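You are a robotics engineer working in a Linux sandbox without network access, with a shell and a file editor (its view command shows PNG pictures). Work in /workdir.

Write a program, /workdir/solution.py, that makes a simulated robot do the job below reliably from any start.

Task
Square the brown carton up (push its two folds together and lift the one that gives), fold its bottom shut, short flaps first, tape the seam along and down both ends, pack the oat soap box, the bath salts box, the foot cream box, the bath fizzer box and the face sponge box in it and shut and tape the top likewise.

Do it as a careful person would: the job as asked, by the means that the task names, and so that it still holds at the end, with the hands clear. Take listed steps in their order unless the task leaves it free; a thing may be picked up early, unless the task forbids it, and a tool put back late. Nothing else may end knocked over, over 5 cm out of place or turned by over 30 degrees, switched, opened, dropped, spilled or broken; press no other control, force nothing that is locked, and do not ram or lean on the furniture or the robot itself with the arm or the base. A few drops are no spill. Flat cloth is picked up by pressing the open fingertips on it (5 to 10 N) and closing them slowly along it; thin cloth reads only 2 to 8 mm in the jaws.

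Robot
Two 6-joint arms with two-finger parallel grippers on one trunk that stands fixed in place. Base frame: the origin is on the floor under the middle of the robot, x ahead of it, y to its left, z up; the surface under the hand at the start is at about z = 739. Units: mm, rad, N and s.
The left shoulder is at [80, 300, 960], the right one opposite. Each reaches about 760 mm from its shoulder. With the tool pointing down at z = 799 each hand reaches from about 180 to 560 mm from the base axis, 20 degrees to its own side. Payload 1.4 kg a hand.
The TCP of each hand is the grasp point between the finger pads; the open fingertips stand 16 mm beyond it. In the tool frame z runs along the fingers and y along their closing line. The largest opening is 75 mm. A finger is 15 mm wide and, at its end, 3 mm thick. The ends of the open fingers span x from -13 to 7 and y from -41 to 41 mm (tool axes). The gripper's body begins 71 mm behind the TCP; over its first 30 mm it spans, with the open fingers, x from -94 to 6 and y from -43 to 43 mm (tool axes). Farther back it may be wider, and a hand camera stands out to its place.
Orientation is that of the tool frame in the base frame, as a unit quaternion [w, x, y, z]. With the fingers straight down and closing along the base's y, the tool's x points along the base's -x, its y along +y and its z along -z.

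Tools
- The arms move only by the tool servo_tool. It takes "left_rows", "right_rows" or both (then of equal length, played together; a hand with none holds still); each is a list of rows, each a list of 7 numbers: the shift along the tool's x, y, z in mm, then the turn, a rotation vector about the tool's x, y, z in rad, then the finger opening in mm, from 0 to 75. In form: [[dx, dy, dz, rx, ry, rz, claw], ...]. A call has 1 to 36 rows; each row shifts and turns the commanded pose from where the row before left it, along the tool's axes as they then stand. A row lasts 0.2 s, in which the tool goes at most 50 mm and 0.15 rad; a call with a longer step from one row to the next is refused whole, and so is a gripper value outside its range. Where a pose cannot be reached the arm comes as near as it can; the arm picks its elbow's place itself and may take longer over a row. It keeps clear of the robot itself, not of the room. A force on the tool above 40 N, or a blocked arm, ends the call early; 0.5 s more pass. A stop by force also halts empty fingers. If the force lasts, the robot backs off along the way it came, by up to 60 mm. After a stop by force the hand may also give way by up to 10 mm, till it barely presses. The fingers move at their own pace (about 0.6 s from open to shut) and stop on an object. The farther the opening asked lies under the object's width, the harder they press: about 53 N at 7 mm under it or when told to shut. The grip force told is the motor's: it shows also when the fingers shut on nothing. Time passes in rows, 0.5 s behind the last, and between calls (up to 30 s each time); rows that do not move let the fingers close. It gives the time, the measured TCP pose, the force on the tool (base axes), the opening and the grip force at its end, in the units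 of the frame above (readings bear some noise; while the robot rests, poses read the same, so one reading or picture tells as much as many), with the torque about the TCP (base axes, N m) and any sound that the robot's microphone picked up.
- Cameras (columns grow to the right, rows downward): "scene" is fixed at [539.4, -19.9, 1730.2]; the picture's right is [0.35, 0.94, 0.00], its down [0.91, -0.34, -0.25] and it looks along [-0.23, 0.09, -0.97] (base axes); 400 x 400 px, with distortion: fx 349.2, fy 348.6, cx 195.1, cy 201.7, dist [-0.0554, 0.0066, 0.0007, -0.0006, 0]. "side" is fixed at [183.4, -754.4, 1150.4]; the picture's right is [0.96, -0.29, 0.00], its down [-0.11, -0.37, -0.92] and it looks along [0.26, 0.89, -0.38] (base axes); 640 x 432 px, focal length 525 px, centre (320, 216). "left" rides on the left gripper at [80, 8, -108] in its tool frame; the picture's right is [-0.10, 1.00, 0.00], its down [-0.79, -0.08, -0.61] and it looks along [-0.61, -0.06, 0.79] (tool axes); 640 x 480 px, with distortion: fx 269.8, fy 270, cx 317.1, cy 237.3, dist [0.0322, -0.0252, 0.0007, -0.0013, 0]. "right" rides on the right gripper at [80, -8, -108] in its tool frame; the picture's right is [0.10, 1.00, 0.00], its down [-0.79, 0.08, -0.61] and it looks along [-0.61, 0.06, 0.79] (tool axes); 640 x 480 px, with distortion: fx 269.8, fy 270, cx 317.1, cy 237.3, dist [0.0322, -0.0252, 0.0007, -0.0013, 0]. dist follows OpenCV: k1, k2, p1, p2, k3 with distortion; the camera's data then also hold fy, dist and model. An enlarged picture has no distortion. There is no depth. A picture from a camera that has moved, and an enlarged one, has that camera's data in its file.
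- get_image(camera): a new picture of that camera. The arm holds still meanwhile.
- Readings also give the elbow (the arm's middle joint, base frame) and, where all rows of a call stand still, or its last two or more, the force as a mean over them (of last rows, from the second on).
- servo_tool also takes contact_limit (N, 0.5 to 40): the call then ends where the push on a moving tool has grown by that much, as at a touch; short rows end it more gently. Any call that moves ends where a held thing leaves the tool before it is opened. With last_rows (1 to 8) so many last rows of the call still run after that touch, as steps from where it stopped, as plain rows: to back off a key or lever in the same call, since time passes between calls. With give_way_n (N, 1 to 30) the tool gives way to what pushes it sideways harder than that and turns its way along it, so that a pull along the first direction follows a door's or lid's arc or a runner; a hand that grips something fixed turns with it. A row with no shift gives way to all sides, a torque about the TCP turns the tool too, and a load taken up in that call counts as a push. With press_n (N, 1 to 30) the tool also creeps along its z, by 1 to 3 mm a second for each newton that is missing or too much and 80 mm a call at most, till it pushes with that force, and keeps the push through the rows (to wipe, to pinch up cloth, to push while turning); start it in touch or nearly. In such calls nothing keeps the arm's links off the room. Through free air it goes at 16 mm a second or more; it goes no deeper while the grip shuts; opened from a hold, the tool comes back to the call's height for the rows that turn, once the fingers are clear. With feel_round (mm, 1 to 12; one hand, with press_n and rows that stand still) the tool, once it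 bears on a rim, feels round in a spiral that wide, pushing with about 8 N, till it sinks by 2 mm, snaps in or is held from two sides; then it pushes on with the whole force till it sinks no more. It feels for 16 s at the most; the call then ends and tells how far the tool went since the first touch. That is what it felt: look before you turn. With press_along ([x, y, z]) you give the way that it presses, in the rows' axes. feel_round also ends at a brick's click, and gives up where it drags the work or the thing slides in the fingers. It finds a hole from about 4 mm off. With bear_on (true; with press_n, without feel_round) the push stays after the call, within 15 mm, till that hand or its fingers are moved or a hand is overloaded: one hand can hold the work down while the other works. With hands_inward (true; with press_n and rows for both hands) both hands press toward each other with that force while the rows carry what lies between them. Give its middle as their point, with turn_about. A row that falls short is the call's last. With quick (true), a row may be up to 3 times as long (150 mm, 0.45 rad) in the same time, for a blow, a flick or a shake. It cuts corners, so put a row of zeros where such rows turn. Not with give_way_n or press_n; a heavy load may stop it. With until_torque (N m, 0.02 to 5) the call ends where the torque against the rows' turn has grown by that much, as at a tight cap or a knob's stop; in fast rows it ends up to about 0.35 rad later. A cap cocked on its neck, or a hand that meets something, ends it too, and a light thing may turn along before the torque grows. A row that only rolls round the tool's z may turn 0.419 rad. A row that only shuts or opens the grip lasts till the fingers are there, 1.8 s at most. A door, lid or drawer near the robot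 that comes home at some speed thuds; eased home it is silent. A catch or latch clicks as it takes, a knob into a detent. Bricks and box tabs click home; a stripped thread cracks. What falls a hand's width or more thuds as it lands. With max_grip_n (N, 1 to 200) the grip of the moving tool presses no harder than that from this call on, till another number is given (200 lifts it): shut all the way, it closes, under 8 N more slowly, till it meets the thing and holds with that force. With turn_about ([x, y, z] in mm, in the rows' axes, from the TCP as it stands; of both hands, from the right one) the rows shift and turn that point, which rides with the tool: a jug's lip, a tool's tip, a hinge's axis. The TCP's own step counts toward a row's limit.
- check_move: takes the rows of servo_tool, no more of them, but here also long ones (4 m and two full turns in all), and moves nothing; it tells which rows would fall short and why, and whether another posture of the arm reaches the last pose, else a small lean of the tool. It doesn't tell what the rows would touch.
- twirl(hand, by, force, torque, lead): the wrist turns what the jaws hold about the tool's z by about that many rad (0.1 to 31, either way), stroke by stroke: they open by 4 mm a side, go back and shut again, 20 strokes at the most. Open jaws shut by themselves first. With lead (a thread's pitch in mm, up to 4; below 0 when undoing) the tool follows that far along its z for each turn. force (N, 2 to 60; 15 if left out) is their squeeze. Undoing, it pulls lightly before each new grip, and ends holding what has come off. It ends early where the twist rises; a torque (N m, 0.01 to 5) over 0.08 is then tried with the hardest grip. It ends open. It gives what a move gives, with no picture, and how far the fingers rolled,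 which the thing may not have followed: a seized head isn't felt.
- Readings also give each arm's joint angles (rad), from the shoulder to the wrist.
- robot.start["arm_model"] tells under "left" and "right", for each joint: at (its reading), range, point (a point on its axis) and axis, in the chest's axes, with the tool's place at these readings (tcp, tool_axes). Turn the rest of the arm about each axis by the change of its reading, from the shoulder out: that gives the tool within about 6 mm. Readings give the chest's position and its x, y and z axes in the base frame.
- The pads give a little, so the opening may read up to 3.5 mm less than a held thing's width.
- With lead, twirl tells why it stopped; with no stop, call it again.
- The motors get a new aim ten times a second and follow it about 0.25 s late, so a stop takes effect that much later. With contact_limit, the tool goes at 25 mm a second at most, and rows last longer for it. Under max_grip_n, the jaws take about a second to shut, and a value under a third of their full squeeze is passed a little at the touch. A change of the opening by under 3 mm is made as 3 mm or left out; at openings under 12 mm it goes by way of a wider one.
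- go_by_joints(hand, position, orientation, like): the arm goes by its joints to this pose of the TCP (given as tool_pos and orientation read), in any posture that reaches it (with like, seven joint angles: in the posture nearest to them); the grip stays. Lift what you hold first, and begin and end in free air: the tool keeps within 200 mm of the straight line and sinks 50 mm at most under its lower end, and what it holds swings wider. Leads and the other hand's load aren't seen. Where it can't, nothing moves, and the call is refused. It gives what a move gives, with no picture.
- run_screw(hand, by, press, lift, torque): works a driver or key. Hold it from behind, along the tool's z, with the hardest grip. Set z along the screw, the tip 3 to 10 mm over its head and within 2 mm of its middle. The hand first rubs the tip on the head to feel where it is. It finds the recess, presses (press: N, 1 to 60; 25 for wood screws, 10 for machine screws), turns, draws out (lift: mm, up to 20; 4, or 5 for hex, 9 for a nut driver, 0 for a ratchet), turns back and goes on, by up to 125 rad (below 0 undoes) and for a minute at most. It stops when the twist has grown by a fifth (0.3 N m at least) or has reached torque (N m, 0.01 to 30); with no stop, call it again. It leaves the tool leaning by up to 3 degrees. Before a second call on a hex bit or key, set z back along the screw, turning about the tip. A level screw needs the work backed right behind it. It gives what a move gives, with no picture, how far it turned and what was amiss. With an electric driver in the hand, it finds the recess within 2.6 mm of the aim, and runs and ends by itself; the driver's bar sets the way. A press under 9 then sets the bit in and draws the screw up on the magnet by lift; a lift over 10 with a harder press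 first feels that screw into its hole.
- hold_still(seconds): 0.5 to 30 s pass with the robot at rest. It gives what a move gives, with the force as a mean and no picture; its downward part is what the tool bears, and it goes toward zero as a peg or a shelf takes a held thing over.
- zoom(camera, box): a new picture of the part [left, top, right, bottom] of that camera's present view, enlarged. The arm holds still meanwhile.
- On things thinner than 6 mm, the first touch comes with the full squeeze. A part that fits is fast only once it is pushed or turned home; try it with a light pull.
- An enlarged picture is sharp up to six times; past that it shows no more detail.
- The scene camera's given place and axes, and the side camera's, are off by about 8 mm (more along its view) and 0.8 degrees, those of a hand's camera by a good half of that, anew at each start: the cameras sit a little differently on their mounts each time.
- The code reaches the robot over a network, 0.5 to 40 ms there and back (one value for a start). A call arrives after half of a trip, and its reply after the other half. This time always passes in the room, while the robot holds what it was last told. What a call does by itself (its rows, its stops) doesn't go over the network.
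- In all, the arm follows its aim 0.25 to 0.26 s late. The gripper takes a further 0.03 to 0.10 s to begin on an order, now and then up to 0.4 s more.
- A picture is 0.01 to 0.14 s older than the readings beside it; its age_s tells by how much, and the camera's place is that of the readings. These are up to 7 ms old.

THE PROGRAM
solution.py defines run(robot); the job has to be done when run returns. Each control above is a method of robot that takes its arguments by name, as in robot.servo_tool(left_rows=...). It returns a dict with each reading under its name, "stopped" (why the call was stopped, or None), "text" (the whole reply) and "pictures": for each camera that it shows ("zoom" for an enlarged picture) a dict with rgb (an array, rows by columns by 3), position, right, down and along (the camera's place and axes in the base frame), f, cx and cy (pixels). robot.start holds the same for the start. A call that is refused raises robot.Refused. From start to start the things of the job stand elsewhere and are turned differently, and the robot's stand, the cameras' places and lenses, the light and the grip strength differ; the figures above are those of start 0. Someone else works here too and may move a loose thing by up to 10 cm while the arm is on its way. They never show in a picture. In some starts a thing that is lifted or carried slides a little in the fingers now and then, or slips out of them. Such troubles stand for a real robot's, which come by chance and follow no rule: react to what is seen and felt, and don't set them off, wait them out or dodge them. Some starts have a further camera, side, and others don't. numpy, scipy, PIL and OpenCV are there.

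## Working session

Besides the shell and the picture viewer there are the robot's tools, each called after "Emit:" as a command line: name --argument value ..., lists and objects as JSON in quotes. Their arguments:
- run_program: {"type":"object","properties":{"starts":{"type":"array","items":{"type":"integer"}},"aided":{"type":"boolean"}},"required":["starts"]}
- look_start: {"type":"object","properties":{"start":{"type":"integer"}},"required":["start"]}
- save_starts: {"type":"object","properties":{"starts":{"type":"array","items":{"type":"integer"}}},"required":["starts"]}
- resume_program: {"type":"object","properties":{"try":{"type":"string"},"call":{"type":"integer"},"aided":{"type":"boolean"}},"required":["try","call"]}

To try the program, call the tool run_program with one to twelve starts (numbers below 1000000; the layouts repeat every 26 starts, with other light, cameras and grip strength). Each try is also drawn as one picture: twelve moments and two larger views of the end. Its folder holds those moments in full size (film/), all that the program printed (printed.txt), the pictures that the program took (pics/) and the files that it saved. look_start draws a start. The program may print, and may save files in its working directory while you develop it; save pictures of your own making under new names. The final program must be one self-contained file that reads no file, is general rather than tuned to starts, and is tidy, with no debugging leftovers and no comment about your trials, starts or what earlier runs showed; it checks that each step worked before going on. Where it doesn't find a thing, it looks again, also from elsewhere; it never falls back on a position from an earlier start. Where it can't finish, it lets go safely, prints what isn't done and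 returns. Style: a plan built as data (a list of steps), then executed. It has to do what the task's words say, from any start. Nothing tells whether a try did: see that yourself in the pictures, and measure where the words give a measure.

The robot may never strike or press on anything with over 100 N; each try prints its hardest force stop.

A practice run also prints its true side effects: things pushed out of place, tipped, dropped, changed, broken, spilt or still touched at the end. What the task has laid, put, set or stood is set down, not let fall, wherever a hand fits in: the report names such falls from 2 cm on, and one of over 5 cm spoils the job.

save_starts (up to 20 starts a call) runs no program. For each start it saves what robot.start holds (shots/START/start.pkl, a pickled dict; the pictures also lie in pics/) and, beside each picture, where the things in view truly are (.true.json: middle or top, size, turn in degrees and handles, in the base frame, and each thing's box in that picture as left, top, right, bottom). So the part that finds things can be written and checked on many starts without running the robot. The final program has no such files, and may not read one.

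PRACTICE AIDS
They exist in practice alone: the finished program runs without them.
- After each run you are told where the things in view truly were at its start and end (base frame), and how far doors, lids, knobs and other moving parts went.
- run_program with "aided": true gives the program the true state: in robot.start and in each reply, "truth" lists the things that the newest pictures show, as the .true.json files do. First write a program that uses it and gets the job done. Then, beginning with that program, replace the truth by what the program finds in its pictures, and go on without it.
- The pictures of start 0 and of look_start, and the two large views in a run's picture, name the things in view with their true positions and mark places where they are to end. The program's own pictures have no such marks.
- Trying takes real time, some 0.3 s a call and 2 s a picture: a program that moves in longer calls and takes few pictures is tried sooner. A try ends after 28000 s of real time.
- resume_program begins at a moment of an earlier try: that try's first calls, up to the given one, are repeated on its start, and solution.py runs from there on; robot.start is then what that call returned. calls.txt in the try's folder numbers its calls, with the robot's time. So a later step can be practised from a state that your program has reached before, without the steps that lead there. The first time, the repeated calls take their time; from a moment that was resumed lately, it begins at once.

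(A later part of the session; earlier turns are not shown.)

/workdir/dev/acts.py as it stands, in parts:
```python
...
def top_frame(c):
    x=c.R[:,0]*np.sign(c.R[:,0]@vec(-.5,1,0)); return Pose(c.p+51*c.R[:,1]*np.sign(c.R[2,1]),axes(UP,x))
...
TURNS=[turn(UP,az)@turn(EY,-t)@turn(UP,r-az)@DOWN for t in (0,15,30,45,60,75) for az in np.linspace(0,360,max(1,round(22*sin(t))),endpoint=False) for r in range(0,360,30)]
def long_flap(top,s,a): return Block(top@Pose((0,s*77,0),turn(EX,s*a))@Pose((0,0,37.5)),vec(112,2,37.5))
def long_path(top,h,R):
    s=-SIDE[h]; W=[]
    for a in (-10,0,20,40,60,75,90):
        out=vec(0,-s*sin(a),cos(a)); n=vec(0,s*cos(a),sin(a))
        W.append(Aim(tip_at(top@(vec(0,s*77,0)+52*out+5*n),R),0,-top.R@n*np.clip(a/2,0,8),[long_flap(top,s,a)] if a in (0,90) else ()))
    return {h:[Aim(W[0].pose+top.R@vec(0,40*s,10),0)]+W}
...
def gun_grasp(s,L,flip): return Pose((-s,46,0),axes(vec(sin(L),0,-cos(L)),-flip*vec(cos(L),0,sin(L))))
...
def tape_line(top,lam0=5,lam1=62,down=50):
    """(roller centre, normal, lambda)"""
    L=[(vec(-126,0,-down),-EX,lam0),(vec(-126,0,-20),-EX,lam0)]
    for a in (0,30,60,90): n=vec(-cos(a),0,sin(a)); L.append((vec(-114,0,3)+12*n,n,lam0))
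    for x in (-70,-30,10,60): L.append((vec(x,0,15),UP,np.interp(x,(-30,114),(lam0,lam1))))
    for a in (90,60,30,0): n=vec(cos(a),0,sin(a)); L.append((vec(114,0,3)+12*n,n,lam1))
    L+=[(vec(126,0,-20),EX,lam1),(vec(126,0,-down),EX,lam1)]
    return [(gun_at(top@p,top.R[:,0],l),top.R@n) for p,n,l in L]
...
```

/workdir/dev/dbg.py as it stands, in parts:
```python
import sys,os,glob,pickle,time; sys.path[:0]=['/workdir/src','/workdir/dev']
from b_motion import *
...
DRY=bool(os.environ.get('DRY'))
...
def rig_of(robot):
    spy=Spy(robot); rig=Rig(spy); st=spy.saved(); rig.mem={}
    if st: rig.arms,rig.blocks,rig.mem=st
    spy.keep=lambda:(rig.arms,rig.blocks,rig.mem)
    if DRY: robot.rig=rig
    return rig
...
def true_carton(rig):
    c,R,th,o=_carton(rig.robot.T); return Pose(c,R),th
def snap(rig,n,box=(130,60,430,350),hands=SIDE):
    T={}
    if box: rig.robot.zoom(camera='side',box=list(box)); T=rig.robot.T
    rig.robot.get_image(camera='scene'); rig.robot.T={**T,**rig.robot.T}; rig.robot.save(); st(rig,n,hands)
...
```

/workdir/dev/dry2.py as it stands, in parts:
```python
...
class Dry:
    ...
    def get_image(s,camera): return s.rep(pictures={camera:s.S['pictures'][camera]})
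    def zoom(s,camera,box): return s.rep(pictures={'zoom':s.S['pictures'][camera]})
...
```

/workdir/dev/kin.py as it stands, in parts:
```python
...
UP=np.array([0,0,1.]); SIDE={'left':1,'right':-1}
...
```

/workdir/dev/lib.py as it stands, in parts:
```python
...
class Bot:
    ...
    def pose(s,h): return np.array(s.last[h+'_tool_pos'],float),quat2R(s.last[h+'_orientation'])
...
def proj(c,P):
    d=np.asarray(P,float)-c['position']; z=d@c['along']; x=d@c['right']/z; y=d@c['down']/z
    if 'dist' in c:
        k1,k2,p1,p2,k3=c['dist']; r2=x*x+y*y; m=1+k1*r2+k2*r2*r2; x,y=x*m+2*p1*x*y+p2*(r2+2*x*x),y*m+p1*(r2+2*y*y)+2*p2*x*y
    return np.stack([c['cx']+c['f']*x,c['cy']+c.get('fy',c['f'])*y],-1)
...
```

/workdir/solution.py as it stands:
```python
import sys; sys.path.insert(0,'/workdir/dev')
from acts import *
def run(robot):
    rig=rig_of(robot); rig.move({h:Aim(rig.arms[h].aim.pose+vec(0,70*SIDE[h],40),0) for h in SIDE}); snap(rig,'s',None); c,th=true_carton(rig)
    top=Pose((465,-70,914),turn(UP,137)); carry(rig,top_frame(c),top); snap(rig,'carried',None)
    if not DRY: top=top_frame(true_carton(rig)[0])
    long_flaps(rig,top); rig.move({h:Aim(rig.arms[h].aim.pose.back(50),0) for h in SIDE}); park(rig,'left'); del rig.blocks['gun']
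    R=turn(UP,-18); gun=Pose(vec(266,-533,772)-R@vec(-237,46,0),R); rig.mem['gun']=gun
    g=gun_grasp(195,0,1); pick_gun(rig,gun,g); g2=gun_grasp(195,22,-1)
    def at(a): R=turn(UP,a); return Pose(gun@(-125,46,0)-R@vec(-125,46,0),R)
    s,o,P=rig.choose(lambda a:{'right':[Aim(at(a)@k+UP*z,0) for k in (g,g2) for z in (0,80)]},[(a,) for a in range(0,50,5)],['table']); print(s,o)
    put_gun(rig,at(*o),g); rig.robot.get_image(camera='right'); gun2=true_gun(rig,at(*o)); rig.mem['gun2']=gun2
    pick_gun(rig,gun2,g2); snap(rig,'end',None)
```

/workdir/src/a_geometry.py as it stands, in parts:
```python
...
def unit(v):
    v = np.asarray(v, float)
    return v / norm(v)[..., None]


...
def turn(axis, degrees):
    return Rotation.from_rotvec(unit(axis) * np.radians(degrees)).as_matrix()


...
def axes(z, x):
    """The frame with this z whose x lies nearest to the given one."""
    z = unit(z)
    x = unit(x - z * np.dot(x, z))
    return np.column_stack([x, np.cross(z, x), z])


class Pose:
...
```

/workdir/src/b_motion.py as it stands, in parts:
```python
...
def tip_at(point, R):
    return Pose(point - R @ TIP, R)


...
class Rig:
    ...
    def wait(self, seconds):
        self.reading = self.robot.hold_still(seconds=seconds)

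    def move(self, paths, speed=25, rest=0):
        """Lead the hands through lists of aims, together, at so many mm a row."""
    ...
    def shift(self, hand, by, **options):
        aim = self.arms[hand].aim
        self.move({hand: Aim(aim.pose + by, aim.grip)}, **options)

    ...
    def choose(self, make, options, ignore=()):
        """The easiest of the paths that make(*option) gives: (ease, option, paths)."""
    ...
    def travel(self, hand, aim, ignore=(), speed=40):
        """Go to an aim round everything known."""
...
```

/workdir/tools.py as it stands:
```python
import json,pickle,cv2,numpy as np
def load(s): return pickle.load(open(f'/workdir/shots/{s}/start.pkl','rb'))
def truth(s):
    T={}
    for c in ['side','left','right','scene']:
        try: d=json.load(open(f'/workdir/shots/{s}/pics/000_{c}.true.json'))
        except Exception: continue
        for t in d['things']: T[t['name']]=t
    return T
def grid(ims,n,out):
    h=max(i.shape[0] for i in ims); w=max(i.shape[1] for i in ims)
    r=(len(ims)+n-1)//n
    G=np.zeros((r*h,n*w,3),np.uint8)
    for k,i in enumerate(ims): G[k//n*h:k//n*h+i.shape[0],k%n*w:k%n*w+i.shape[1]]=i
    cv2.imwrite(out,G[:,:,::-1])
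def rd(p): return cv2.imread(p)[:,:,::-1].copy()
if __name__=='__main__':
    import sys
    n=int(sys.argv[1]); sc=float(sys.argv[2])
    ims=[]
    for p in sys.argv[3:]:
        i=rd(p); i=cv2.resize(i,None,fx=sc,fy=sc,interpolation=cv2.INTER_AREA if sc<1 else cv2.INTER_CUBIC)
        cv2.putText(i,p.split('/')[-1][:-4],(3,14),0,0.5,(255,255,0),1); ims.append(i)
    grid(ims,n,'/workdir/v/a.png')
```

Emit:
resume_program --try "042_start4" --call 158 --aided true

```text
start 4: the program ran to its end; ended at 467 s after 36 calls; force stops 0; side effects: parcel gun is still touched; picture: runs/044_start4/film.png
truly, at the start (base frame, mm): brown carton middle [420.0, -104.0, 738.0], turned -93.0 degrees; oat soap box middle [530.0, 124.0, 759.0], turned 3.0 degrees; brown carton inside top [375.0, -101.0, 815.0], turned -93.0 degrees; bath salts box middle [524.0, 213.0, 762.0], turned 8.0 degrees; foot cream box middle [625.0, 177.0, 759.0], turned -83.0 degrees; bath fizzer box middle [709.0, 139.0, 763.0], turned -89.0 degrees; face sponge box middle [699.0, 228.0, 758.0], turned -80.0 degrees; brown carton left bottom flap middle [337.0, -64.0, 745.0], turned to 0.0 degrees (shut 90.0, open 0.0); brown carton front bottom flap middle [331.0, -99.0, 738.0], turned to 0.0 degrees (shut 90.0, open 0.0); brown carton left wall middle [422.0, -69.0, 745.0], turned to 2.0 degrees (shut 90.0, open 0.0); brown carton back bottom flap middle [322.0, -248.0, 747.0], turned to 0.0 degrees (shut 90.0, open 0.0); brown carton back wall middle [411.0, -254.0, 747.0], turned to 178.0 degrees (shut 90.0, open 0.0); brown carton right bottom flap middle [324.0, -283.0, 741.0], turned to -0.0 degrees (shut 90.0, open 0.0); brown carton left top flap middle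 [507.0, -74.0, 745.0], turned to 0.0 degrees (shut 90.0, open 0.0); brown carton front top flap middle [508.0, -109.0, 738.0], turned to 0.0 degrees (shut 90.0, open 0.0); brown carton right wall middle [409.0, -289.0, 741.0], turned to 2.0 degrees (shut 90.0, open 0.0)
truly, at the end (base frame, mm): brown carton middle [410.0, -149.0, 863.0], turned -44.0 degrees; oat soap box middle [530.0, 124.0, 759.0], turned 3.0 degrees; brown carton inside top [464.0, -94.0, 908.0], turned -44.0 degrees; bath salts box middle [524.0, 213.0, 762.0], turned 8.0 degrees; foot cream box middle [625.0, 177.0, 759.0], turned -83.0 degrees; bath fizzer box middle [709.0, 139.0, 763.0], turned -89.0 degrees; face sponge box middle [699.0, 228.0, 758.0], turned -80.0 degrees; red tape gun middle [352.0, -567.0, 832.0], turned 29.0 degrees; tape tray middle [360.0, -544.0, 743.0], turned -110.0 degrees; brown carton left wall middle [387.0, -18.0, 863.0], turned to 87.4 degrees (shut 90.0, open 0.0); brown carton left bottom flap middle [413.0, -46.0, 910.0], turned to 89.8 degrees (shut 90.0, open 0.0); brown carton left top flap middle [387.0, -18.0, 778.0], turned to 0.0 degrees (shut 90.0, open 0.0); gift tray middle [611.0, 176.0, 743.0], turned -85.0 degrees; brown carton back bottom flap middle [522.0, -44.0, 952.0], turned to 1.1 degrees (shut 90.0, open 0.0); brown carton back wall middle [522.0, -44.0, 863.0], turned to 92.6 degrees (shut 90.0, open 0.0)
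truly, parts that move: brown carton left bottom flap turns from 90 (shut) to 0 (open) degrees: 0 at the start, 0 to 90 on the way, 89.8 at the end; brown carton front bottom flap turns from 90 (shut) to 0 (open) degrees: 0 at the start, -1.5 to 90.3 on the way, 43.4 at the end; brown carton left wall turns from 90 (shut) to 0 (open) degrees: 2 at the start, 2 to 87.4 on the way, 87.4 at the end; brown carton back bottom flap turns from 90 (shut) to 0 (open) degrees: 0 at the start, -2.1 to 11.2 on the way, 1.1 at the end; brown carton back wall turns from 90 (shut) to 0 (open) degrees: 178 at the start, 92.6 to 178 on the way, 92.6 at the end; brown carton right bottom flap turns from 90 (shut) to 0 (open) degrees: -0 at the start, -0 to 90 on the way, 89.2 at the end; brown carton left top flap turns from 90 (shut) to 0 (open) degrees: 0 at the start, 0 to 0 on the way, 0 at the end; brown carton front top flap turns from 90 (shut) to 0 (open) degrees: 0 at the start, 0 to 4 on the way, 1 at the end
s L e[ 1 -1 -1] F[ 0 -1  0] w0 R e[ 0  0 -2] F[-1  0 -1] w0 c[380 -60 863] u-93 w-89 th87 kb-2 lb89 rb88
carry 0.4814513713055389 ('left', 1, 50, 1)
carried L e[ 1 -2  1] F[ 0 -2  0] w40 R e[ 2  1 -1] F[ 0 -1  1] w0 c[485 -77 863] u-45 w-89 th87 kb-2 fb-2 lb89 rb88
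long 0.24543529301973271 [(array([ 0.1, -1. , -0.3]), array([ 0.1,  0.3, -1. ])), (array([ 0.5,  0.7, -0.5]), array([-0.2, -0.4, -0.9]))]
4 L e[-6  1 -6] F[6 5 1] w0 R e[ 0 -1 -2] F[-5 -5  2] w0 c[483 -79 863] u-45 w-89 th87 kb11 fb18 lb89 rb88
6 L e[ 17  23 -27] F[7 6 2] w0 R e[ -6  -5 -10] F[-5 -5  6] w0 c[480 -82 863] u-45 w-89 th87 kb2 fb69 lb89 rb88 kt-2 ft4
8 L e[ -3  22 -52] F[1 1 1] w0 R e[ 0 -2 -3] F[1 0 6] w0 c[ 459 -101  863] u-44 w-89 th87 kb1 fb90 lb90 rb90 kt-2
back L e[-1 -1  3] F[-2  1 -1] w0 R e[6 1 5] F[0 0 1] w0 c[ 443 -119  873] u-44 w-81 th87 kb1 fb46 lb90 rb90 kt-1 ft1
picked R e[6 0 1] F[ 0  0 -4] w22 c[368 -35 866] u137 w-54 th87 kb1 lb90
0.506772865849497 (30,)
gun [350.0, -566.0, 772.0] 29.0 0 [[276.0, -626.0, 772.0]]
picked R e[6 2 4] F[ 0  0 -6] w22 c[466 -97 863] u-44 w-89 th87 kb1 lb90
end L e[2 0 1] F[0 0 0] w0 R e[6 2 4] F[ 0  0 -6] w22 c[466 -97 863] u-44 w-89 th87 kb1 lb90
```

```bash
cd /workdir && sed -i 's/+52\*out+5\*n),R),0,-top.R@n\*np.clip(a\/2,0,8)/+np.interp(a,(30,90),(66 if h=="left" else 58,50))*out+5*n),R),0,-top.R@n*np.clip(a\/2,0,7)/' dev/acts.py && python3 dev/dry2.py 4 42 158; python3 tools.py 3 0.8 $(ls runs/044_start4/pics/*zoom.png | tail -4 | head -3)
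```

```text
carry 0.4814513713055389 ('left', 1, 50, 1)
long 0.3408785075257784 [(array([ 0.5, -0.7, -0.5]), array([-0.9, -0.2, -0.5])), (array([ 0.5,  0.5, -0.7]), array([-0.8,  0.6, -0.2]))]
0.506772865849497 (30,)
dry ok: cpu 1.6 robot 54 s
```

View /workdir/v/a.png

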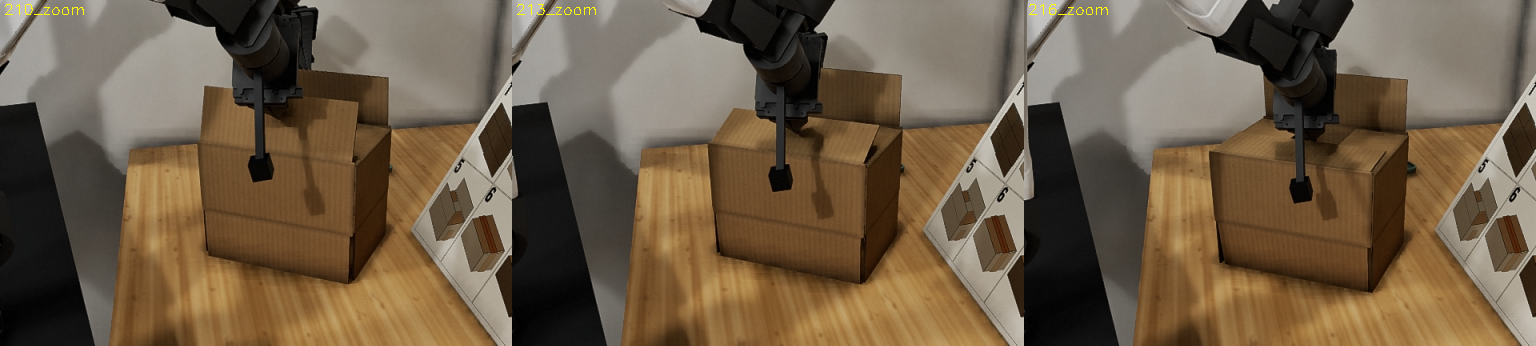

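```bash
cd /workdir
cat >> dev/acts.py <<'E'
WEDGE=np.array([(x,y,-87) for x in (-78,6) for y in (-18,18)],float)
def roof_path(top,s,h,R,x=0,last=85):
    F=top@Pose((x,s*77,0),turn(UP,90*s)); W=WEDGE@R.T@F.R
    slope=np.degrees(np.arctan2(-W[:,0],W[:,2])).max()
    if not 52<slope<66: return None
    ridge=vec(-sin(slope),0,cos(slope)); P=[]
    for a in (0,15,35,55,70,last):
        out=vec(-sin(a),0,cos(a)); b=max(a,slope); n=vec(cos(b),0,sin(b))
        p=75*out-np.interp(a,(0,55),(36,24))*ridge if a<slope else 51*out
        P.append(Aim(tip_at(F@(p+5*n),R),0,-F.R@unit(n+.2*UP)*np.clip(a/2,0,7)))
    P=[Aim(P[0].pose+UP*60,0)]+P
    return {h:[p._replace(near=[long_flap(top,-s,OTHERFLAP[0]),Block(top+-UP*90,vec(114,79,86))]) for p in P]}
OTHERFLAP=[80]
def long_flap_fold(rig,top,s,hands):
    e,o,P=rig.choose(lambda h,R:roof_path(top,s,h,R),[(h,R) for h in hands for R in TURNS if roof_path(top,s,h,R)],['carton']); h,R=o; print('roof',e,h,R[:,2],R[:,0])
    rig.travel(h,P[h][0])
    for a,b in ((1,3),(3,4),(4,5),(5,7)): rig.move({h:P[h][a:b]},10,rest=2); snap(rig,b,hands=[h])
    rig.wait(10); rig.shift(h,UP*110,speed=12); snap(rig,'back')
E
cat > solution.py <<'E'
import sys; sys.path.insert(0,'/workdir/dev')
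from acts import *
def run(robot):
    rig=rig_of(robot); snap(rig,'s',None); c,th=true_carton(rig); top=top_frame(c)
    long_flap_fold(rig,top,-1,['left'])
E
tail -1 runs/044_start4/calls.txt; python3 dev/dry2.py 4 44 194
```

```text
194 467.2 s get_image
roof 0.43530297816641716 left [ 0.8 -0.3 -0.5] [-0.4  0.3 -0.8]
dry ok: cpu 0.2 robot 13 s
```

Emit:
resume_program --try "044_start4" --call 194 --aided true

```text
start 4: the program ran to its end; ended at 492 s after 18 calls; force stops 0; side effects: parcel gun is still touched; picture: runs/045_start4/film.png
truly, at the start (base frame, mm): brown carton middle [420.0, -104.0, 738.0], turned -93.0 degrees; oat soap box middle [530.0, 124.0, 759.0], turned 3.0 degrees; brown carton inside top [375.0, -101.0, 815.0], turned -93.0 degrees; bath salts box middle [524.0, 213.0, 762.0], turned 8.0 degrees; foot cream box middle [625.0, 177.0, 759.0], turned -83.0 degrees; bath fizzer box middle [709.0, 139.0, 763.0], turned -89.0 degrees; face sponge box middle [699.0, 228.0, 758.0], turned -80.0 degrees; brown carton left bottom flap middle [337.0, -64.0, 745.0], turned to 0.0 degrees (shut 90.0, open 0.0); brown carton front bottom flap middle [331.0, -99.0, 738.0], turned to 0.0 degrees (shut 90.0, open 0.0); brown carton left wall middle [422.0, -69.0, 745.0], turned to 2.0 degrees (shut 90.0, open 0.0); brown carton back bottom flap middle [322.0, -248.0, 747.0], turned to 0.0 degrees (shut 90.0, open 0.0); brown carton back wall middle [411.0, -254.0, 747.0], turned to 178.0 degrees (shut 90.0, open 0.0); brown carton right bottom flap middle [324.0, -283.0, 741.0], turned to -0.0 degrees (shut 90.0, open 0.0); brown carton left top flap middle [507.0, -74.0, 745.0], turned to 0.0 degrees (shut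 90.0, open 0.0); brown carton front top flap middle [508.0, -109.0, 738.0], turned to 0.0 degrees (shut 90.0, open 0.0); brown carton right wall middle [409.0, -289.0, 741.0], turned to 2.0 degrees (shut 90.0, open 0.0)
truly, at the end (base frame, mm): brown carton middle [381.0, -173.0, 863.0], turned -40.0 degrees; oat soap box middle [530.0, 124.0, 759.0], turned 3.0 degrees; brown carton inside top [431.0, -114.0, 908.0], turned -40.0 degrees; bath salts box middle [524.0, 213.0, 762.0], turned 8.0 degrees; foot cream box middle [625.0, 177.0, 759.0], turned -83.0 degrees; bath fizzer box middle [709.0, 139.0, 763.0], turned -89.0 degrees; face sponge box middle [699.0, 228.0, 758.0], turned -80.0 degrees; red tape gun middle [352.0, -567.0, 832.0], turned 29.0 degrees; brown carton back bottom flap middle [471.0, -74.0, 946.0], turned to 32.7 degrees (shut 90.0, open 0.0); tape tray middle [360.0, -544.0, 743.0], turned -110.0 degrees; brown carton front bottom flap middle [398.0, -153.0, 941.0], turned to 43.4 degrees (shut 90.0, open 0.0); brown carton right bottom flap middle [489.0, -163.0, 911.0], turned to 88.2 degrees (shut 90.0, open 0.0); brown carton left bottom flap middle [376.0, -68.0, 911.0], turned to 88.8 degrees (shut 90.0, open 0.0); brown carton back wall middle [484.0, -59.0, 863.0], turned to 91.8 degrees (shut 90.0, open 0.0); brown carton right wall middle [518.0, -188.0, 863.0], turned to 88.2 degrees (shut 90.0, open 0.0); brown carton left wall middle [348.0, -43.0, 863.0], turned to 88.2 degrees (shut 90.0, open 0.0)
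truly, parts that move: brown carton left bottom flap turns from 90 (shut) to 0 (open) degrees: 0 at the start, 0 to 90 on the way, 88.8 at the end; brown carton front bottom flap turns from 90 (shut) to 0 (open) degrees: 0 at the start, -1.5 to 90.3 on the way, 43.4 at the end; brown carton left wall turns from 90 (shut) to 0 (open) degrees: 2 at the start, 2 to 88.6 on the way, 88.2 at the end; brown carton back bottom flap turns from 90 (shut) to 0 (open) degrees: 0 at the start, -2.1 to 58.1 on the way, 32.7 at the end; brown carton back wall turns from 90 (shut) to 0 (open) degrees: 178 at the start, 91.4 to 178 on the way, 91.8 at the end; brown carton right bottom flap turns from 90 (shut) to 0 (open) degrees: -0 at the start, -0 to 90 on the way, 88.2 at the end; brown carton left top flap turns from 90 (shut) to 0 (open) degrees: 0 at the start, 0 to 0 on the way, 0 at the end; brown carton front top flap turns from 90 (shut) to 0 (open) degrees: 0 at the start, 0 to 4 on the way, 1 at the end
s L e[2 0 1] F[ 1 -1  0] w0 R e[6 3 4] F[ 0 -1 -4] w22 c[466 -97 863] u-44 w-89 th87 kb1 lb90
roof 0.43530297816641716 left [ 0.8 -0.3 -0.5] [-0.4  0.3 -0.8]
3 L e[-3 -8  4] F[2 3 9] w0 c[ 462 -101  863] u-44 w-89 th87 kb14 fb43 lb90 rb89
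4 L e[ -8 -12   1] F[1 1 7] w0 c[ 456 -107  863] u-44 w-89 th87 kb34 fb43 lb89 rb88
5 L e[ -7 -10   1] F[2 1 7] w0 c[ 453 -109  863] u-45 w-89 th88 kb52 fb43 lb89 rb88
7 L e[ 6  3 16] F[0 1 9] w0 c[ 453 -109  863] u-45 w-89 th88 kb58 fb43 lb89 rb88
back L e[-1  0 -1] F[1 0 0] w0 R e[6 2 5] F[ 0 -1 -4] w22 c[ 433 -116  863] u-40 w-89 th88 kb33 fb43 lb89 rb88
```

```bash
cd /workdir && cat >> dev/acts.py <<'E'
def hold_aim(top,x,z,grip,F,lean=35,y=0): return Aim(top@tip_at(vec(x,y,z),axes(vec(-sin(lean),0,-cos(lean)),EX)),grip,-UP*F)
E
cat > solution.py <<'E'
import sys; sys.path.insert(0,'/workdir/dev')
from acts import *
def run(robot):
    rig=rig_of(robot); snap(rig,'s',None); c,th=true_carton(rig); top=top_frame(c); h='left'
    rig.blocks['carton']=Block(top+-60*UP,vec(116,79,120))
    rig.travel(h,hold_aim(top,50,110,75,0,y=-5))
    for z,g,F,y in ((66,75,0,-5),(40,75,5,-4),(20,60,9,0),(4,44,15,0)):
        rig.move({h:hold_aim(top,50,z,g,F,y=y)},10,rest=2); rig.robot.get_image(camera=h); snap(rig,z,None,[h])
    if not DRY: top=top_frame(true_carton(rig)[0])
    g=gun_grasp(195,22,-1); L=tape_line(top); p,n=L[0]
    rig.travel('right',Aim((p+35*n)@g,0)); rig.robot.get_image(camera=h); snap(rig,'ready',(150,20,510,360))
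E
tail -1 runs/045_start4/calls.txt; python3 dev/dry2.py 4 45 212
```

```text
212 491.7 s get_image
dry ok: cpu 0.2 robot 15 s
```

Emit:
resume_program --try "045_start4" --call 212 --aided true

```text
start 4: the program ran to its end; ended at 508 s after 18 calls; force stops 0; side effects: parcel back is still touched; parcel left bottom is still touched; parcel gun is still touched; parcel back bottom is still touched; picture: runs/046_start4/film.png
truly, at the start (base frame, mm): brown carton middle [420.0, -104.0, 738.0], turned -93.0 degrees; oat soap box middle [530.0, 124.0, 759.0], turned 3.0 degrees; brown carton inside top [375.0, -101.0, 815.0], turned -93.0 degrees; bath salts box middle [524.0, 213.0, 762.0], turned 8.0 degrees; foot cream box middle [625.0, 177.0, 759.0], turned -83.0 degrees; bath fizzer box middle [709.0, 139.0, 763.0], turned -89.0 degrees; face sponge box middle [699.0, 228.0, 758.0], turned -80.0 degrees; brown carton left bottom flap middle [337.0, -64.0, 745.0], turned to 0.0 degrees (shut 90.0, open 0.0); brown carton front bottom flap middle [331.0, -99.0, 738.0], turned to 0.0 degrees (shut 90.0, open 0.0); brown carton left wall middle [422.0, -69.0, 745.0], turned to 2.0 degrees (shut 90.0, open 0.0); brown carton back bottom flap middle [322.0, -248.0, 747.0], turned to 0.0 degrees (shut 90.0, open 0.0); brown carton back wall middle [411.0, -254.0, 747.0], turned to 178.0 degrees (shut 90.0, open 0.0); brown carton right bottom flap middle [324.0, -283.0, 741.0], turned to -0.0 degrees (shut 90.0, open 0.0); brown carton left top flap middle [507.0, -74.0, 745.0], turned to 0.0 degrees (shut 90.0, open 0.0); brown carton front top flap middle [508.0, -109.0, 738.0], turned to 0.0 degrees (shut 90.0, open 0.0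); brown carton right wall middle [409.0, -289.0, 741.0], turned to 2.0 degrees (shut 90.0, open 0.0)
truly, at the end (base frame, mm): brown carton middle [361.0, -192.0, 863.0], turned -37.0 degrees; oat soap box middle [530.0, 124.0, 759.0], turned 3.0 degrees; brown carton inside top [408.0, -131.0, 908.0], turned -37.0 degrees; bath salts box middle [524.0, 213.0, 762.0], turned 8.0 degrees; foot cream box middle [625.0, 177.0, 759.0], turned -83.0 degrees; bath fizzer box middle [709.0, 139.0, 763.0], turned -89.0 degrees; face sponge box middle [699.0, 228.0, 758.0], turned -80.0 degrees; brown carton left bottom flap middle [347.0, -86.0, 891.0], turned to 119.0 degrees (shut 90.0, open 0.0); red tape gun middle [575.0, -261.0, 1019.0], turned -13.0 degrees; brown carton left wall middle [322.0, -64.0, 863.0], turned to 87.6 degrees (shut 90.0, open 0.0); brown carton back bottom flap middle [446.0, -91.0, 945.0], turned to 35.3 degrees (shut 90.0, open 0.0); brown carton back wall middle [459.0, -73.0, 863.0], turned to 92.4 degrees (shut 90.0, open 0.0); brown carton front bottom flap middle [378.0, -170.0, 941.0], turned to 45.3 degrees (shut 90.0, open 0.0); brown carton left top flap middle [322.0, -64.0, 778.0], turned to -0.0 degrees (shut 90.0, open 0.0); brown carton right bottom flap middle [470.0, -176.0, 911.0], turned to 88.3 degrees (shut 90.0, open 0.0); brown carton back top flap middle [460.0, -73.0, 774.0], turned to -1.3 degrees (shut 90.0, open 0.0)
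truly, parts that move: brown carton left bottom flap turns from 90 (shut) to 0 (open) degrees: 0 at the start, 0 to 119 on the way, 119 at the end; brown carton front bottom flap turns from 90 (shut) to 0 (open) degrees: 0 at the start, 0 to 45.3 on the way, 45.3 at the end; brown carton left wall turns from 90 (shut) to 0 (open) degrees: 2 at the start, 2 to 88.6 on the way, 87.6 at the end; brown carton back bottom flap turns from 90 (shut) to 0 (open) degrees: 0 at the start, 0 to 58.1 on the way, 35.3 at the end; brown carton back wall turns from 90 (shut) to 0 (open) degrees: 178 at the start, 91.4 to 178 on the way, 92.4 at the end; brown carton right bottom flap turns from 90 (shut) to 0 (open) degrees: -0 at the start, -0 to 89.2 on the way, 88.3 at the end; brown carton left top flap turns from 90 (shut) to 0 (open) degrees: 0 at the start, 0 to 0 on the way, -0 at the end; brown carton front top flap turns from 90 (shut) to 0 (open) degrees: 0 at the start, 0 to 0 on the way, 0 at the end
s L e[-1  0 -1] F[ 0  1 -1] w0 R e[6 2 5] F[-1  0 -4] w22 c[ 433 -116  863] u-40 w-89 th88 kb33 fb43 lb89 rb88
66 L e[1 0 1] F[1 0 0] w75 c[ 432 -117  863] u-40 w-89 th87 kb33 fb45 lb89 rb88
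40 L e[ -8  14 -16] F[ 1 -1  2] w75 c[ 426 -121  863] u-38 w-89 th87 kb33 fb45 lb89 rb88
20 L e[ -7  22 -14] F[0 0 9] w60 c[ 421 -129  863] u-35 w-89 th87 kb33 fb45 lb96 rb88
4 L e[-10  26 -16] F[ 0  1 15] w44 c[ 410 -133  863] u-37 w-89 th87 kb35 fb45 lb119 rb88
ready L e[-10  26 -16] F[-1  0 15] w44 R e[4 5 2] F[ 1  0 -3] w22 c[ 410 -132  863] u-37 w-89 th87 kb35 fb45 lb119 rb88 kt-1
```

```bash
cd /workdir && python3 tools.py 3 0.8 $(ls runs/046_start4/pics/*left.png | tail -5 | sed -n '1p;2p;5p') $(ls runs/046_start4/pics/*zoom.png | tail -1) $(ls runs/045_start4/pics/*zoom.png | tail -3 | head -2)
```

```text
(no output)
```

View /workdir/v/a.png

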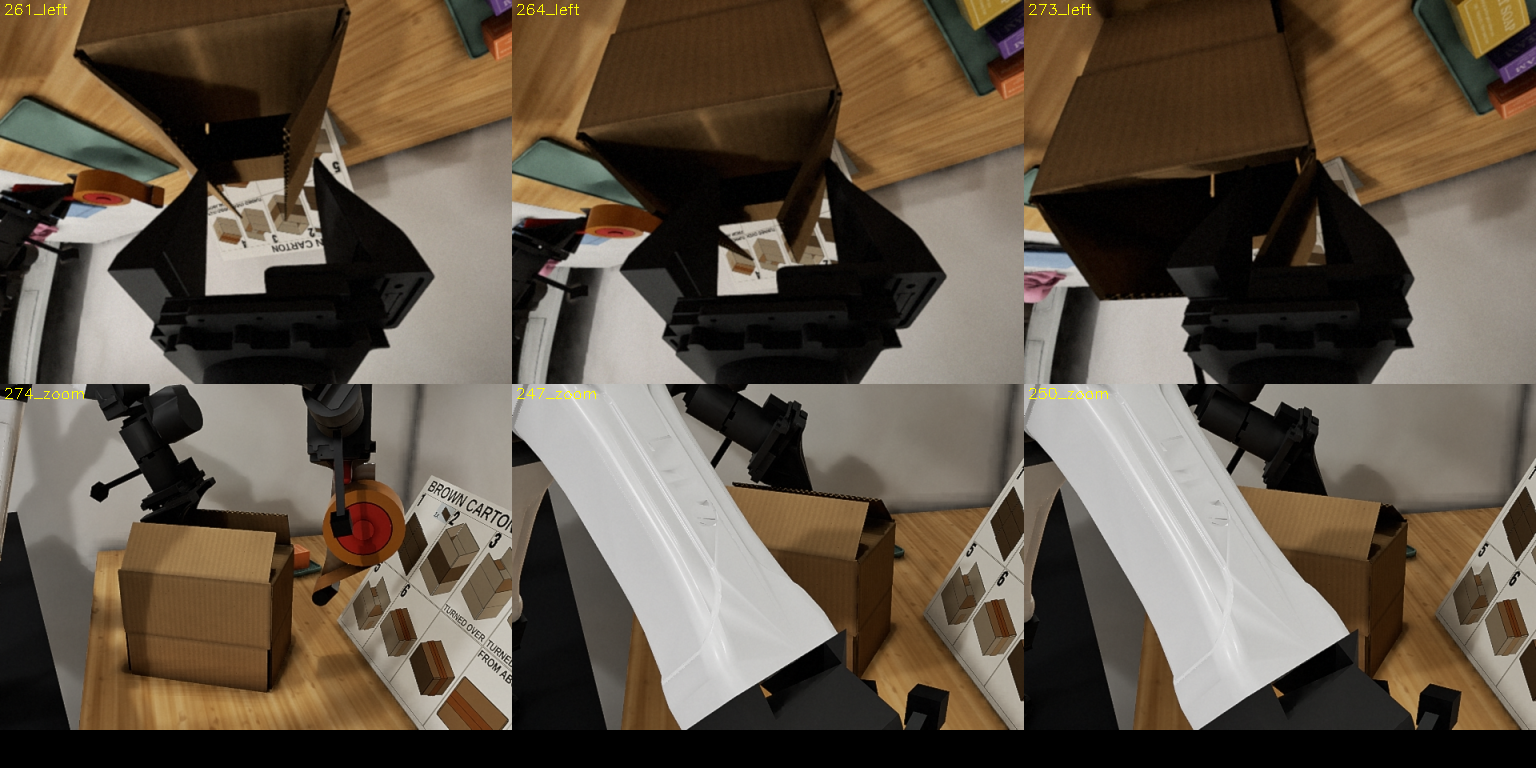

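```bash
cd /workdir && sed -i 's/y=-5))/y=4))/; s/((66,75,0,-5),(40,75,5,-4),(20,60,9,0),(4,44,15,0))/((66,75,0,4),(45,75,3,5),(25,65,8,8),(4,50,15,9))/' solution.py && python3 dev/dry2.py 4 45 212
```

```text
dry ok: cpu 0.2 robot 16 s
```

Emit:
resume_program --try "045_start4" --call 212 --aided true

```text
start 4: the program ran to its end; ended at 508 s after 18 calls; force stops 0; side effects: parcel back bottom is still touched; parcel front bottom is still touched; parcel gun is still touched; picture: runs/047_start4/film.png
truly, at the start (base frame, mm): brown carton middle [420.0, -104.0, 738.0], turned -93.0 degrees; oat soap box middle [530.0, 124.0, 759.0], turned 3.0 degrees; brown carton inside top [375.0, -101.0, 815.0], turned -93.0 degrees; bath salts box middle [524.0, 213.0, 762.0], turned 8.0 degrees; foot cream box middle [625.0, 177.0, 759.0], turned -83.0 degrees; bath fizzer box middle [709.0, 139.0, 763.0], turned -89.0 degrees; face sponge box middle [699.0, 228.0, 758.0], turned -80.0 degrees; brown carton left bottom flap middle [337.0, -64.0, 745.0], turned to 0.0 degrees (shut 90.0, open 0.0); brown carton front bottom flap middle [331.0, -99.0, 738.0], turned to 0.0 degrees (shut 90.0, open 0.0); brown carton left wall middle [422.0, -69.0, 745.0], turned to 2.0 degrees (shut 90.0, open 0.0); brown carton back bottom flap middle [322.0, -248.0, 747.0], turned to 0.0 degrees (shut 90.0, open 0.0); brown carton back wall middle [411.0, -254.0, 747.0], turned to 178.0 degrees (shut 90.0, open 0.0); brown carton right bottom flap middle [324.0, -283.0, 741.0], turned to -0.0 degrees (shut 90.0, open 0.0); brown carton left top flap middle [507.0, -74.0, 745.0], turned to 0.0 degrees (shut 90.0, open 0.0); brown carton front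 top flap middle [508.0, -109.0, 738.0], turned to 0.0 degrees (shut 90.0, open 0.0); brown carton right wall middle [409.0, -289.0, 741.0], turned to 2.0 degrees (shut 90.0, open 0.0)
truly, at the end (base frame, mm): brown carton middle [378.0, -176.0, 863.0], turned -40.0 degrees; oat soap box middle [530.0, 124.0, 759.0], turned 3.0 degrees; brown carton inside top [428.0, -117.0, 908.0], turned -40.0 degrees; bath salts box middle [524.0, 213.0, 762.0], turned 8.0 degrees; foot cream box middle [625.0, 177.0, 759.0], turned -83.0 degrees; bath fizzer box middle [709.0, 139.0, 763.0], turned -89.0 degrees; face sponge box middle [699.0, 228.0, 758.0], turned -80.0 degrees; brown carton left bottom flap middle [372.0, -72.0, 910.0], turned to 90.2 degrees (shut 90.0, open 0.0); brown carton back bottom flap middle [456.0, -90.0, 918.0], turned to 83.1 degrees (shut 90.0, open 0.0); red tape gun middle [587.0, -255.0, 1021.0], turned -16.0 degrees; brown carton front bottom flap middle [403.0, -146.0, 913.0], turned to 90.3 degrees (shut 90.0, open 0.0); brown carton left wall middle [344.0, -46.0, 863.0], turned to 88.2 degrees (shut 90.0, open 0.0); brown carton back wall middle [480.0, -61.0, 863.0], turned to 91.8 degrees (shut 90.0, open 0.0); brown carton right bottom flap middle [486.0, -165.0, 910.0], turned to 90.2 degrees (shut 90.0, open 0.0); brown carton left top flap middle [344.0, -46.0, 778.0], turned to 0.0 degrees (shut 90.0, open 0.0); brown carton back top flap middle [481.0, -61.0, 774.0], turned to -0.3 degrees (shut 90.0, open 0.0)
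truly, parts that move: brown carton left bottom flap turns from 90 (shut) to 0 (open) degrees: 0 at the start, 0 to 90.2 on the way, 90.2 at the end; brown carton front bottom flap turns from 90 (shut) to 0 (open) degrees: 0 at the start, 0 to 90.3 on the way, 90.3 at the end; brown carton left wall turns from 90 (shut) to 0 (open) degrees: 2 at the start, 2 to 88.2 on the way, 88.2 at the end; brown carton back bottom flap turns from 90 (shut) to 0 (open) degrees: 0 at the start, 0 to 83.1 on the way, 83.1 at the end; brown carton back wall turns from 90 (shut) to 0 (open) degrees: 178 at the start, 91.8 to 178 on the way, 91.8 at the end; brown carton right bottom flap turns from 90 (shut) to 0 (open) degrees: -0 at the start, -0 to 90.2 on the way, 90.2 at the end; brown carton left top flap turns from 90 (shut) to 0 (open) degrees: 0 at the start, 0 to 0 on the way, 0 at the end; brown carton front top flap turns from 90 (shut) to 0 (open) degrees: 0 at the start, 0 to 0 on the way, 0 at the end
s L e[-1  0 -1] F[ 0  1 -1] w0 R e[6 2 5] F[-1  0 -4] w22 c[ 433 -116  863] u-40 w-89 th88 kb33 fb43 lb89 rb88 kt-1
66 L e[1 1 0] F[ 2 -1  1] w75 c[ 433 -116  863] u-40 w-89 th88 kb33 fb44 lb89 rb88
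45 L e[2 2 4] F[ 1 -1  4] w75 c[ 433 -115  863] u-40 w-89 th88 kb42 fb54 lb89 rb88
25 L e[5 9 5] F[1 0 9] w65 c[ 431 -117  863] u-40 w-89 th88 kb53 fb75 lb89 rb88
4 L e[ 4 11  6] F[ 0  1 17] w50 c[ 429 -119  863] u-40 w-89 th88 kb83 fb90 lb90 rb90
ready L e[ 4 11  6] F[ 0  1 17] w50 R e[6 3 4] F[-5  1 -6] w22 c[ 429 -119  863] u-41 w-89 th88 kb83 fb90 lb90 rb90
```

```bash
cd /workdir && cat > solution.py <<'E'
import sys; sys.path.insert(0,'/workdir/dev')
from acts import *
from lib import proj,cams
def zs(rig,p,half=50):
    import tools
    u,v=proj(tools.load(4)['pictures']['scene'],p); rig.robot.zoom(camera='scene',box=[int(u-half),int(v-half),int(u+half),int(v+half)])
def run(robot):
    rig=rig_of(robot); snap(rig,'s',None); c,th=true_carton(rig); top=top_frame(c); h='right'
    a=rig.arms['left'].aim; rig.move({'left':Aim(tip_at(a.pose@TIP,turn(top.R[:,0],7)@a.pose.R),a.grip,-UP*18)})
    g=gun_grasp(195,22,-1); L=tape_line(top)
    for a,b in ((0,1),(1,3),(3,6),(6,7),(7,8)):
        rig.move({h:[Aim(p@g,0,-n*(4+6*n[2])) for p,n in L[a:b]]},8,rest=2); zs(rig,top@(-70,0,0)); snap(rig,b,(230,130,430,290))
E
tail -1 runs/047_start4/calls.txt; python3 dev/dry2.py 4 47 230
```

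```text
230 507.8 s get_image
dry ok: cpu 0.1 robot 11 s
```

Emit:
resume_program --try "047_start4" --call 230 --aided true

```text
start 4: the program crashed; ended at 510 s after 3 calls; force stops 0; side effects: parcel back bottom is still touched; parcel front bottom is still touched; parcel gun is still touched; picture: runs/048_start4/film.png
truly, at the start (base frame, mm): brown carton middle [420.0, -104.0, 738.0], turned -93.0 degrees; oat soap box middle [530.0, 124.0, 759.0], turned 3.0 degrees; brown carton inside top [375.0, -101.0, 815.0], turned -93.0 degrees; bath salts box middle [524.0, 213.0, 762.0], turned 8.0 degrees; foot cream box middle [625.0, 177.0, 759.0], turned -83.0 degrees; bath fizzer box middle [709.0, 139.0, 763.0], turned -89.0 degrees; face sponge box middle [699.0, 228.0, 758.0], turned -80.0 degrees; brown carton left bottom flap middle [337.0, -64.0, 745.0], turned to 0.0 degrees (shut 90.0, open 0.0); brown carton front bottom flap middle [331.0, -99.0, 738.0], turned to 0.0 degrees (shut 90.0, open 0.0); brown carton left wall middle [422.0, -69.0, 745.0], turned to 2.0 degrees (shut 90.0, open 0.0); brown carton back bottom flap middle [322.0, -248.0, 747.0], turned to 0.0 degrees (shut 90.0, open 0.0); brown carton back wall middle [411.0, -254.0, 747.0], turned to 178.0 degrees (shut 90.0, open 0.0); brown carton right bottom flap middle [324.0, -283.0, 741.0], turned to -0.0 degrees (shut 90.0, open 0.0); brown carton left top flap middle [507.0, -74.0, 745.0], turned to 0.0 degrees (shut 90.0, open 0.0); brown carton front top flap middle [508.0, -109.0, 738.0], turned to 0.0 degrees (shut 90.0, open 0.0); brown carton right wall middle [409.0, -289.0, 741.0], turned to 2.0 degrees (shut 90.0, open 0.0)
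truly, at the end (base frame, mm): brown carton middle [378.0, -175.0, 863.0], turned -40.0 degrees; oat soap box middle [530.0, 124.0, 759.0], turned 3.0 degrees; brown carton inside top [428.0, -116.0, 908.0], turned -40.0 degrees; bath salts box middle [524.0, 213.0, 762.0], turned 8.0 degrees; foot cream box middle [625.0, 177.0, 759.0], turned -83.0 degrees; bath fizzer box middle [709.0, 139.0, 763.0], turned -89.0 degrees; face sponge box middle [699.0, 228.0, 758.0], turned -80.0 degrees; brown carton left bottom flap middle [372.0, -71.0, 910.0], turned to 90.2 degrees (shut 90.0, open 0.0); brown carton back bottom flap middle [456.0, -90.0, 913.0], turned to 90.3 degrees (shut 90.0, open 0.0); red tape gun middle [556.0, -231.0, 1018.0], turned -10.0 degrees; brown carton front bottom flap middle [403.0, -146.0, 913.0], turned to 90.2 degrees (shut 90.0, open 0.0); brown carton back wall middle [481.0, -60.0, 863.0], turned to 91.8 degrees (shut 90.0, open 0.0); brown carton right bottom flap middle [487.0, -164.0, 910.0], turned to 90.2 degrees (shut 90.0, open 0.0); brown carton back top flap middle [481.0, -61.0, 774.0], turned to -0.0 degrees (shut 90.0, open 0.0); brown carton right wall middle [515.0, -190.0, 863.0], turned to 88.2 degrees (shut 90.0, open 0.0); brown carton front top flap middle [379.0, -174.0, 774.0], turned to 2.5 degrees (shut 90.0, open 0.0)
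truly, parts that move: brown carton left bottom flap turns from 90 (shut) to 0 (open) degrees: 0 at the start, 0 to 90.2 on the way, 90.2 at the end; brown carton front bottom flap turns from 90 (shut) to 0 (open) degrees: 0 at the start, 0 to 90.3 on the way, 90.2 at the end; brown carton left wall turns from 90 (shut) to 0 (open) degrees: 2 at the start, 2 to 2 on the way, 2 at the end; brown carton back bottom flap turns from 90 (shut) to 0 (open) degrees: 0 at the start, 0 to 90.3 on the way, 90.3 at the end; brown carton back wall turns from 90 (shut) to 0 (open) degrees: 178 at the start, 91.8 to 178 on the way, 91.8 at the end; brown carton right bottom flap turns from 90 (shut) to 0 (open) degrees: -0 at the start, -0 to 90.2 on the way, 90.2 at the end; brown carton left top flap turns from 90 (shut) to 0 (open) degrees: 0 at the start, 0 to 0 on the way, 0 at the end; brown carton front top flap turns from 90 (shut) to 0 (open) degrees: 0 at the start, 0 to 2.8 on the way, 2.5 at the end
s L e[ 4 11  6] F[ 1  1 17] w50 R e[5 4 5] F[-5  1 -5] w22 c[ 429 -118  863] u-40 w-89 th88 kb83 fb90 lb90 rb90 ft3
  >> heard: rip
Traceback (most recent call last):
  File "solution.py", line 12, in run
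    rig.move({h:[Aim(p@g,0,-n*(4+6*n[2])) for p,n in L[a:b]]},8,rest=2); zs(rig,top@(-70,0,0)); snap(rig,b,(230,130,430,290))
                                                                         ~~^^^^^^^^^^^^^^^^^^^
  File "solution.py", line 5, in zs
    import tools
ModuleNotFoundError: No module named 'tools'
```

```bash
cd /workdir && sed -i "s#sys.path\[:0\]=\['/workdir/src','/workdir/dev'\]#sys.path[:0]=['/workdir/src','/workdir/dev','/workdir']#" dev/dbg.py
```

```text
(no output)
```

Emit:
resume_program --try "047_start4" --call 230 --aided true

```text
start 4: the program ran to its end; ended at 519 s after 22 calls; force stops 0; side effects: parcel back bottom is still touched; parcel front bottom is still touched; parcel gun is still touched; picture: runs/049_start4/film.png
truly, at the start (base frame, mm): brown carton middle [420.0, -104.0, 738.0], turned -93.0 degrees; oat soap box middle [530.0, 124.0, 759.0], turned 3.0 degrees; brown carton inside top [375.0, -101.0, 815.0], turned -93.0 degrees; bath salts box middle [524.0, 213.0, 762.0], turned 8.0 degrees; foot cream box middle [625.0, 177.0, 759.0], turned -83.0 degrees; bath fizzer box middle [709.0, 139.0, 763.0], turned -89.0 degrees; face sponge box middle [699.0, 228.0, 758.0], turned -80.0 degrees; brown carton left bottom flap middle [337.0, -64.0, 745.0], turned to 0.0 degrees (shut 90.0, open 0.0); brown carton front bottom flap middle [331.0, -99.0, 738.0], turned to 0.0 degrees (shut 90.0, open 0.0); brown carton left wall middle [422.0, -69.0, 745.0], turned to 2.0 degrees (shut 90.0, open 0.0); brown carton back bottom flap middle [322.0, -248.0, 747.0], turned to 0.0 degrees (shut 90.0, open 0.0); brown carton back wall middle [411.0, -254.0, 747.0], turned to 178.0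 degrees (shut 90.0, open 0.0); brown carton right bottom flap middle [324.0, -283.0, 741.0], turned to -0.0 degrees (shut 90.0, open 0.0); brown carton left top flap middle [507.0, -74.0, 745.0], turned to 0.0 degrees (shut 90.0, open 0.0); brown carton front top flap middle [508.0, -109.0, 738.0], turned to 0.0 degrees (shut 90.0, open 0.0); brown carton right wall middle [409.0, -289.0, 741.0], turned to 2.0 degrees (shut 90.0, open 0.0)
truly, at the end (base frame, mm): brown carton middle [378.0, -175.0, 863.0], turned -40.0 degrees; oat soap box middle [530.0, 124.0, 759.0], turned 3.0 degrees; brown carton inside top [428.0, -116.0, 908.0], turned -40.0 degrees; bath salts box middle [524.0, 213.0, 762.0], turned 8.0 degrees; foot cream box middle [625.0, 177.0, 759.0], turned -83.0 degrees; bath fizzer box middle [709.0, 139.0, 763.0], turned -89.0 degrees; face sponge box middle [699.0, 228.0, 758.0], turned -80.0 degrees; brown carton left bottom flap middle [372.0, -71.0, 910.0], turned to 90.2 degrees (shut 90.0, open 0.0); brown carton back bottom flap middle [456.0, -90.0, 913.0], turned to 90.3 degrees (shut 90.0, open 0.0); red tape gun middle [489.0, -183.0, 1073.0], turned -48.0 degrees; brown carton left wall middle [344.0, -46.0, 863.0], turned to 88.2 degrees (shut 90.0, open 0.0); brown carton front bottom flap middle [403.0, -146.0, 913.0], turned to 90.3 degrees (shut 90.0, open 0.0); brown carton back wall middle [481.0, -60.0, 863.0], turned to 91.8 degrees (shut 90.0, open 0.0); brown carton right bottom flap middle [487.0, -164.0, 910.0], turned to 90.2 degrees (shut 90.0, open 0.0); brown carton left top flap middle [344.0, -46.0, 778.0], turned to 0.0 degrees (shut 90.0, open 0.0); brown carton back top flap middle [481.0, -60.0, 774.0], turned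 to 0.1 degrees (shut 90.0, open 0.0)
truly, parts that move: brown carton left bottom flap turns from 90 (shut) to 0 (open) degrees: 0 at the start, 0 to 90.2 on the way, 90.2 at the end; brown carton front bottom flap turns from 90 (shut) to 0 (open) degrees: 0 at the start, 0 to 90.3 on the way, 90.3 at the end; brown carton left wall turns from 90 (shut) to 0 (open) degrees: 2 at the start, 2 to 88.2 on the way, 88.2 at the end; brown carton back bottom flap turns from 90 (shut) to 0 (open) degrees: 0 at the start, 0 to 90.3 on the way, 90.3 at the end; brown carton back wall turns from 90 (shut) to 0 (open) degrees: 178 at the start, 91.8 to 178 on the way, 91.8 at the end; brown carton right bottom flap turns from 90 (shut) to 0 (open) degrees: -0 at the start, -0 to 90.2 on the way, 90.2 at the end; brown carton left top flap turns from 90 (shut) to 0 (open) degrees: 0 at the start, 0 to 0 on the way, 0 at the end; brown carton front top flap turns from 90 (shut) to 0 (open) degrees: 0 at the start, 0 to 0 on the way, 0 at the end
s L e[ 4 11  6] F[ 1  1 17] w50 R e[5 4 5] F[-5  1 -5] w22 c[ 429 -119  863] u-41 w-89 th88 kb83 fb90 lb90 rb90
  >> heard: rip
1 L e[ 4 14  2] F[ 0  1 20] w50 R e[-7 11  5] F[ 5 -3 -3] w22 c[ 429 -119  863] u-41 w-89 th88 kb90 fb90 lb90 rb90
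  >> heard: rip
3 L e[ 4 14  2] F[-1  1 20] w50 R e[-47  37   3] F[-2  1 -5] w22 c[ 429 -118  863] u-40 w-89 th88 kb90 fb90 lb90 rb90
  >> heard: snap, rip
6 L e[ 4 14  2] F[ 0  1 20] w50 R e[-27  13 -12] F[0 1 4] w22 c[ 429 -118  863] u-40 w-89 th88 kb90 fb90 lb90 rb90
7 L e[ 4 14  2] F[ 0  1 20] w50 R e[  2 -10 -12] F[ 2 -1  4] w22 c[ 429 -118  863] u-40 w-89 th88 kb90 fb90 lb90 rb90
  >> heard: rip
8 L e[ 4 14  2] F[ 0  0 20] w50 R e[  4 -14 -12] F[ 2 -1  4] w22 c[ 429 -118  863] u-40 w-89 th88 kb90 fb90 lb90 rb90
```

```bash
cd /workdir && L=$(ls runs/049_start4/pics/*zoom.png | tail -10); python3 tools.py 5 0.6 $(echo "$L" | sed -n '2~2p'); cp v/a.png v/b.png;  python3 tools.py 5 0.6 $(echo "$L" | sed -n '1~2p'); python3 -c "
import cv2,numpy as np
a=cv2.imread('v/a.png');b=cv2.imread('v/b.png');a=cv2.resize(a,(b.shape[1],a.shape[0]*b.shape[1]//a.shape[1]));cv2.imwrite('v/a.png',np.vstack([b,a]))"
```

```text
(no output)
```

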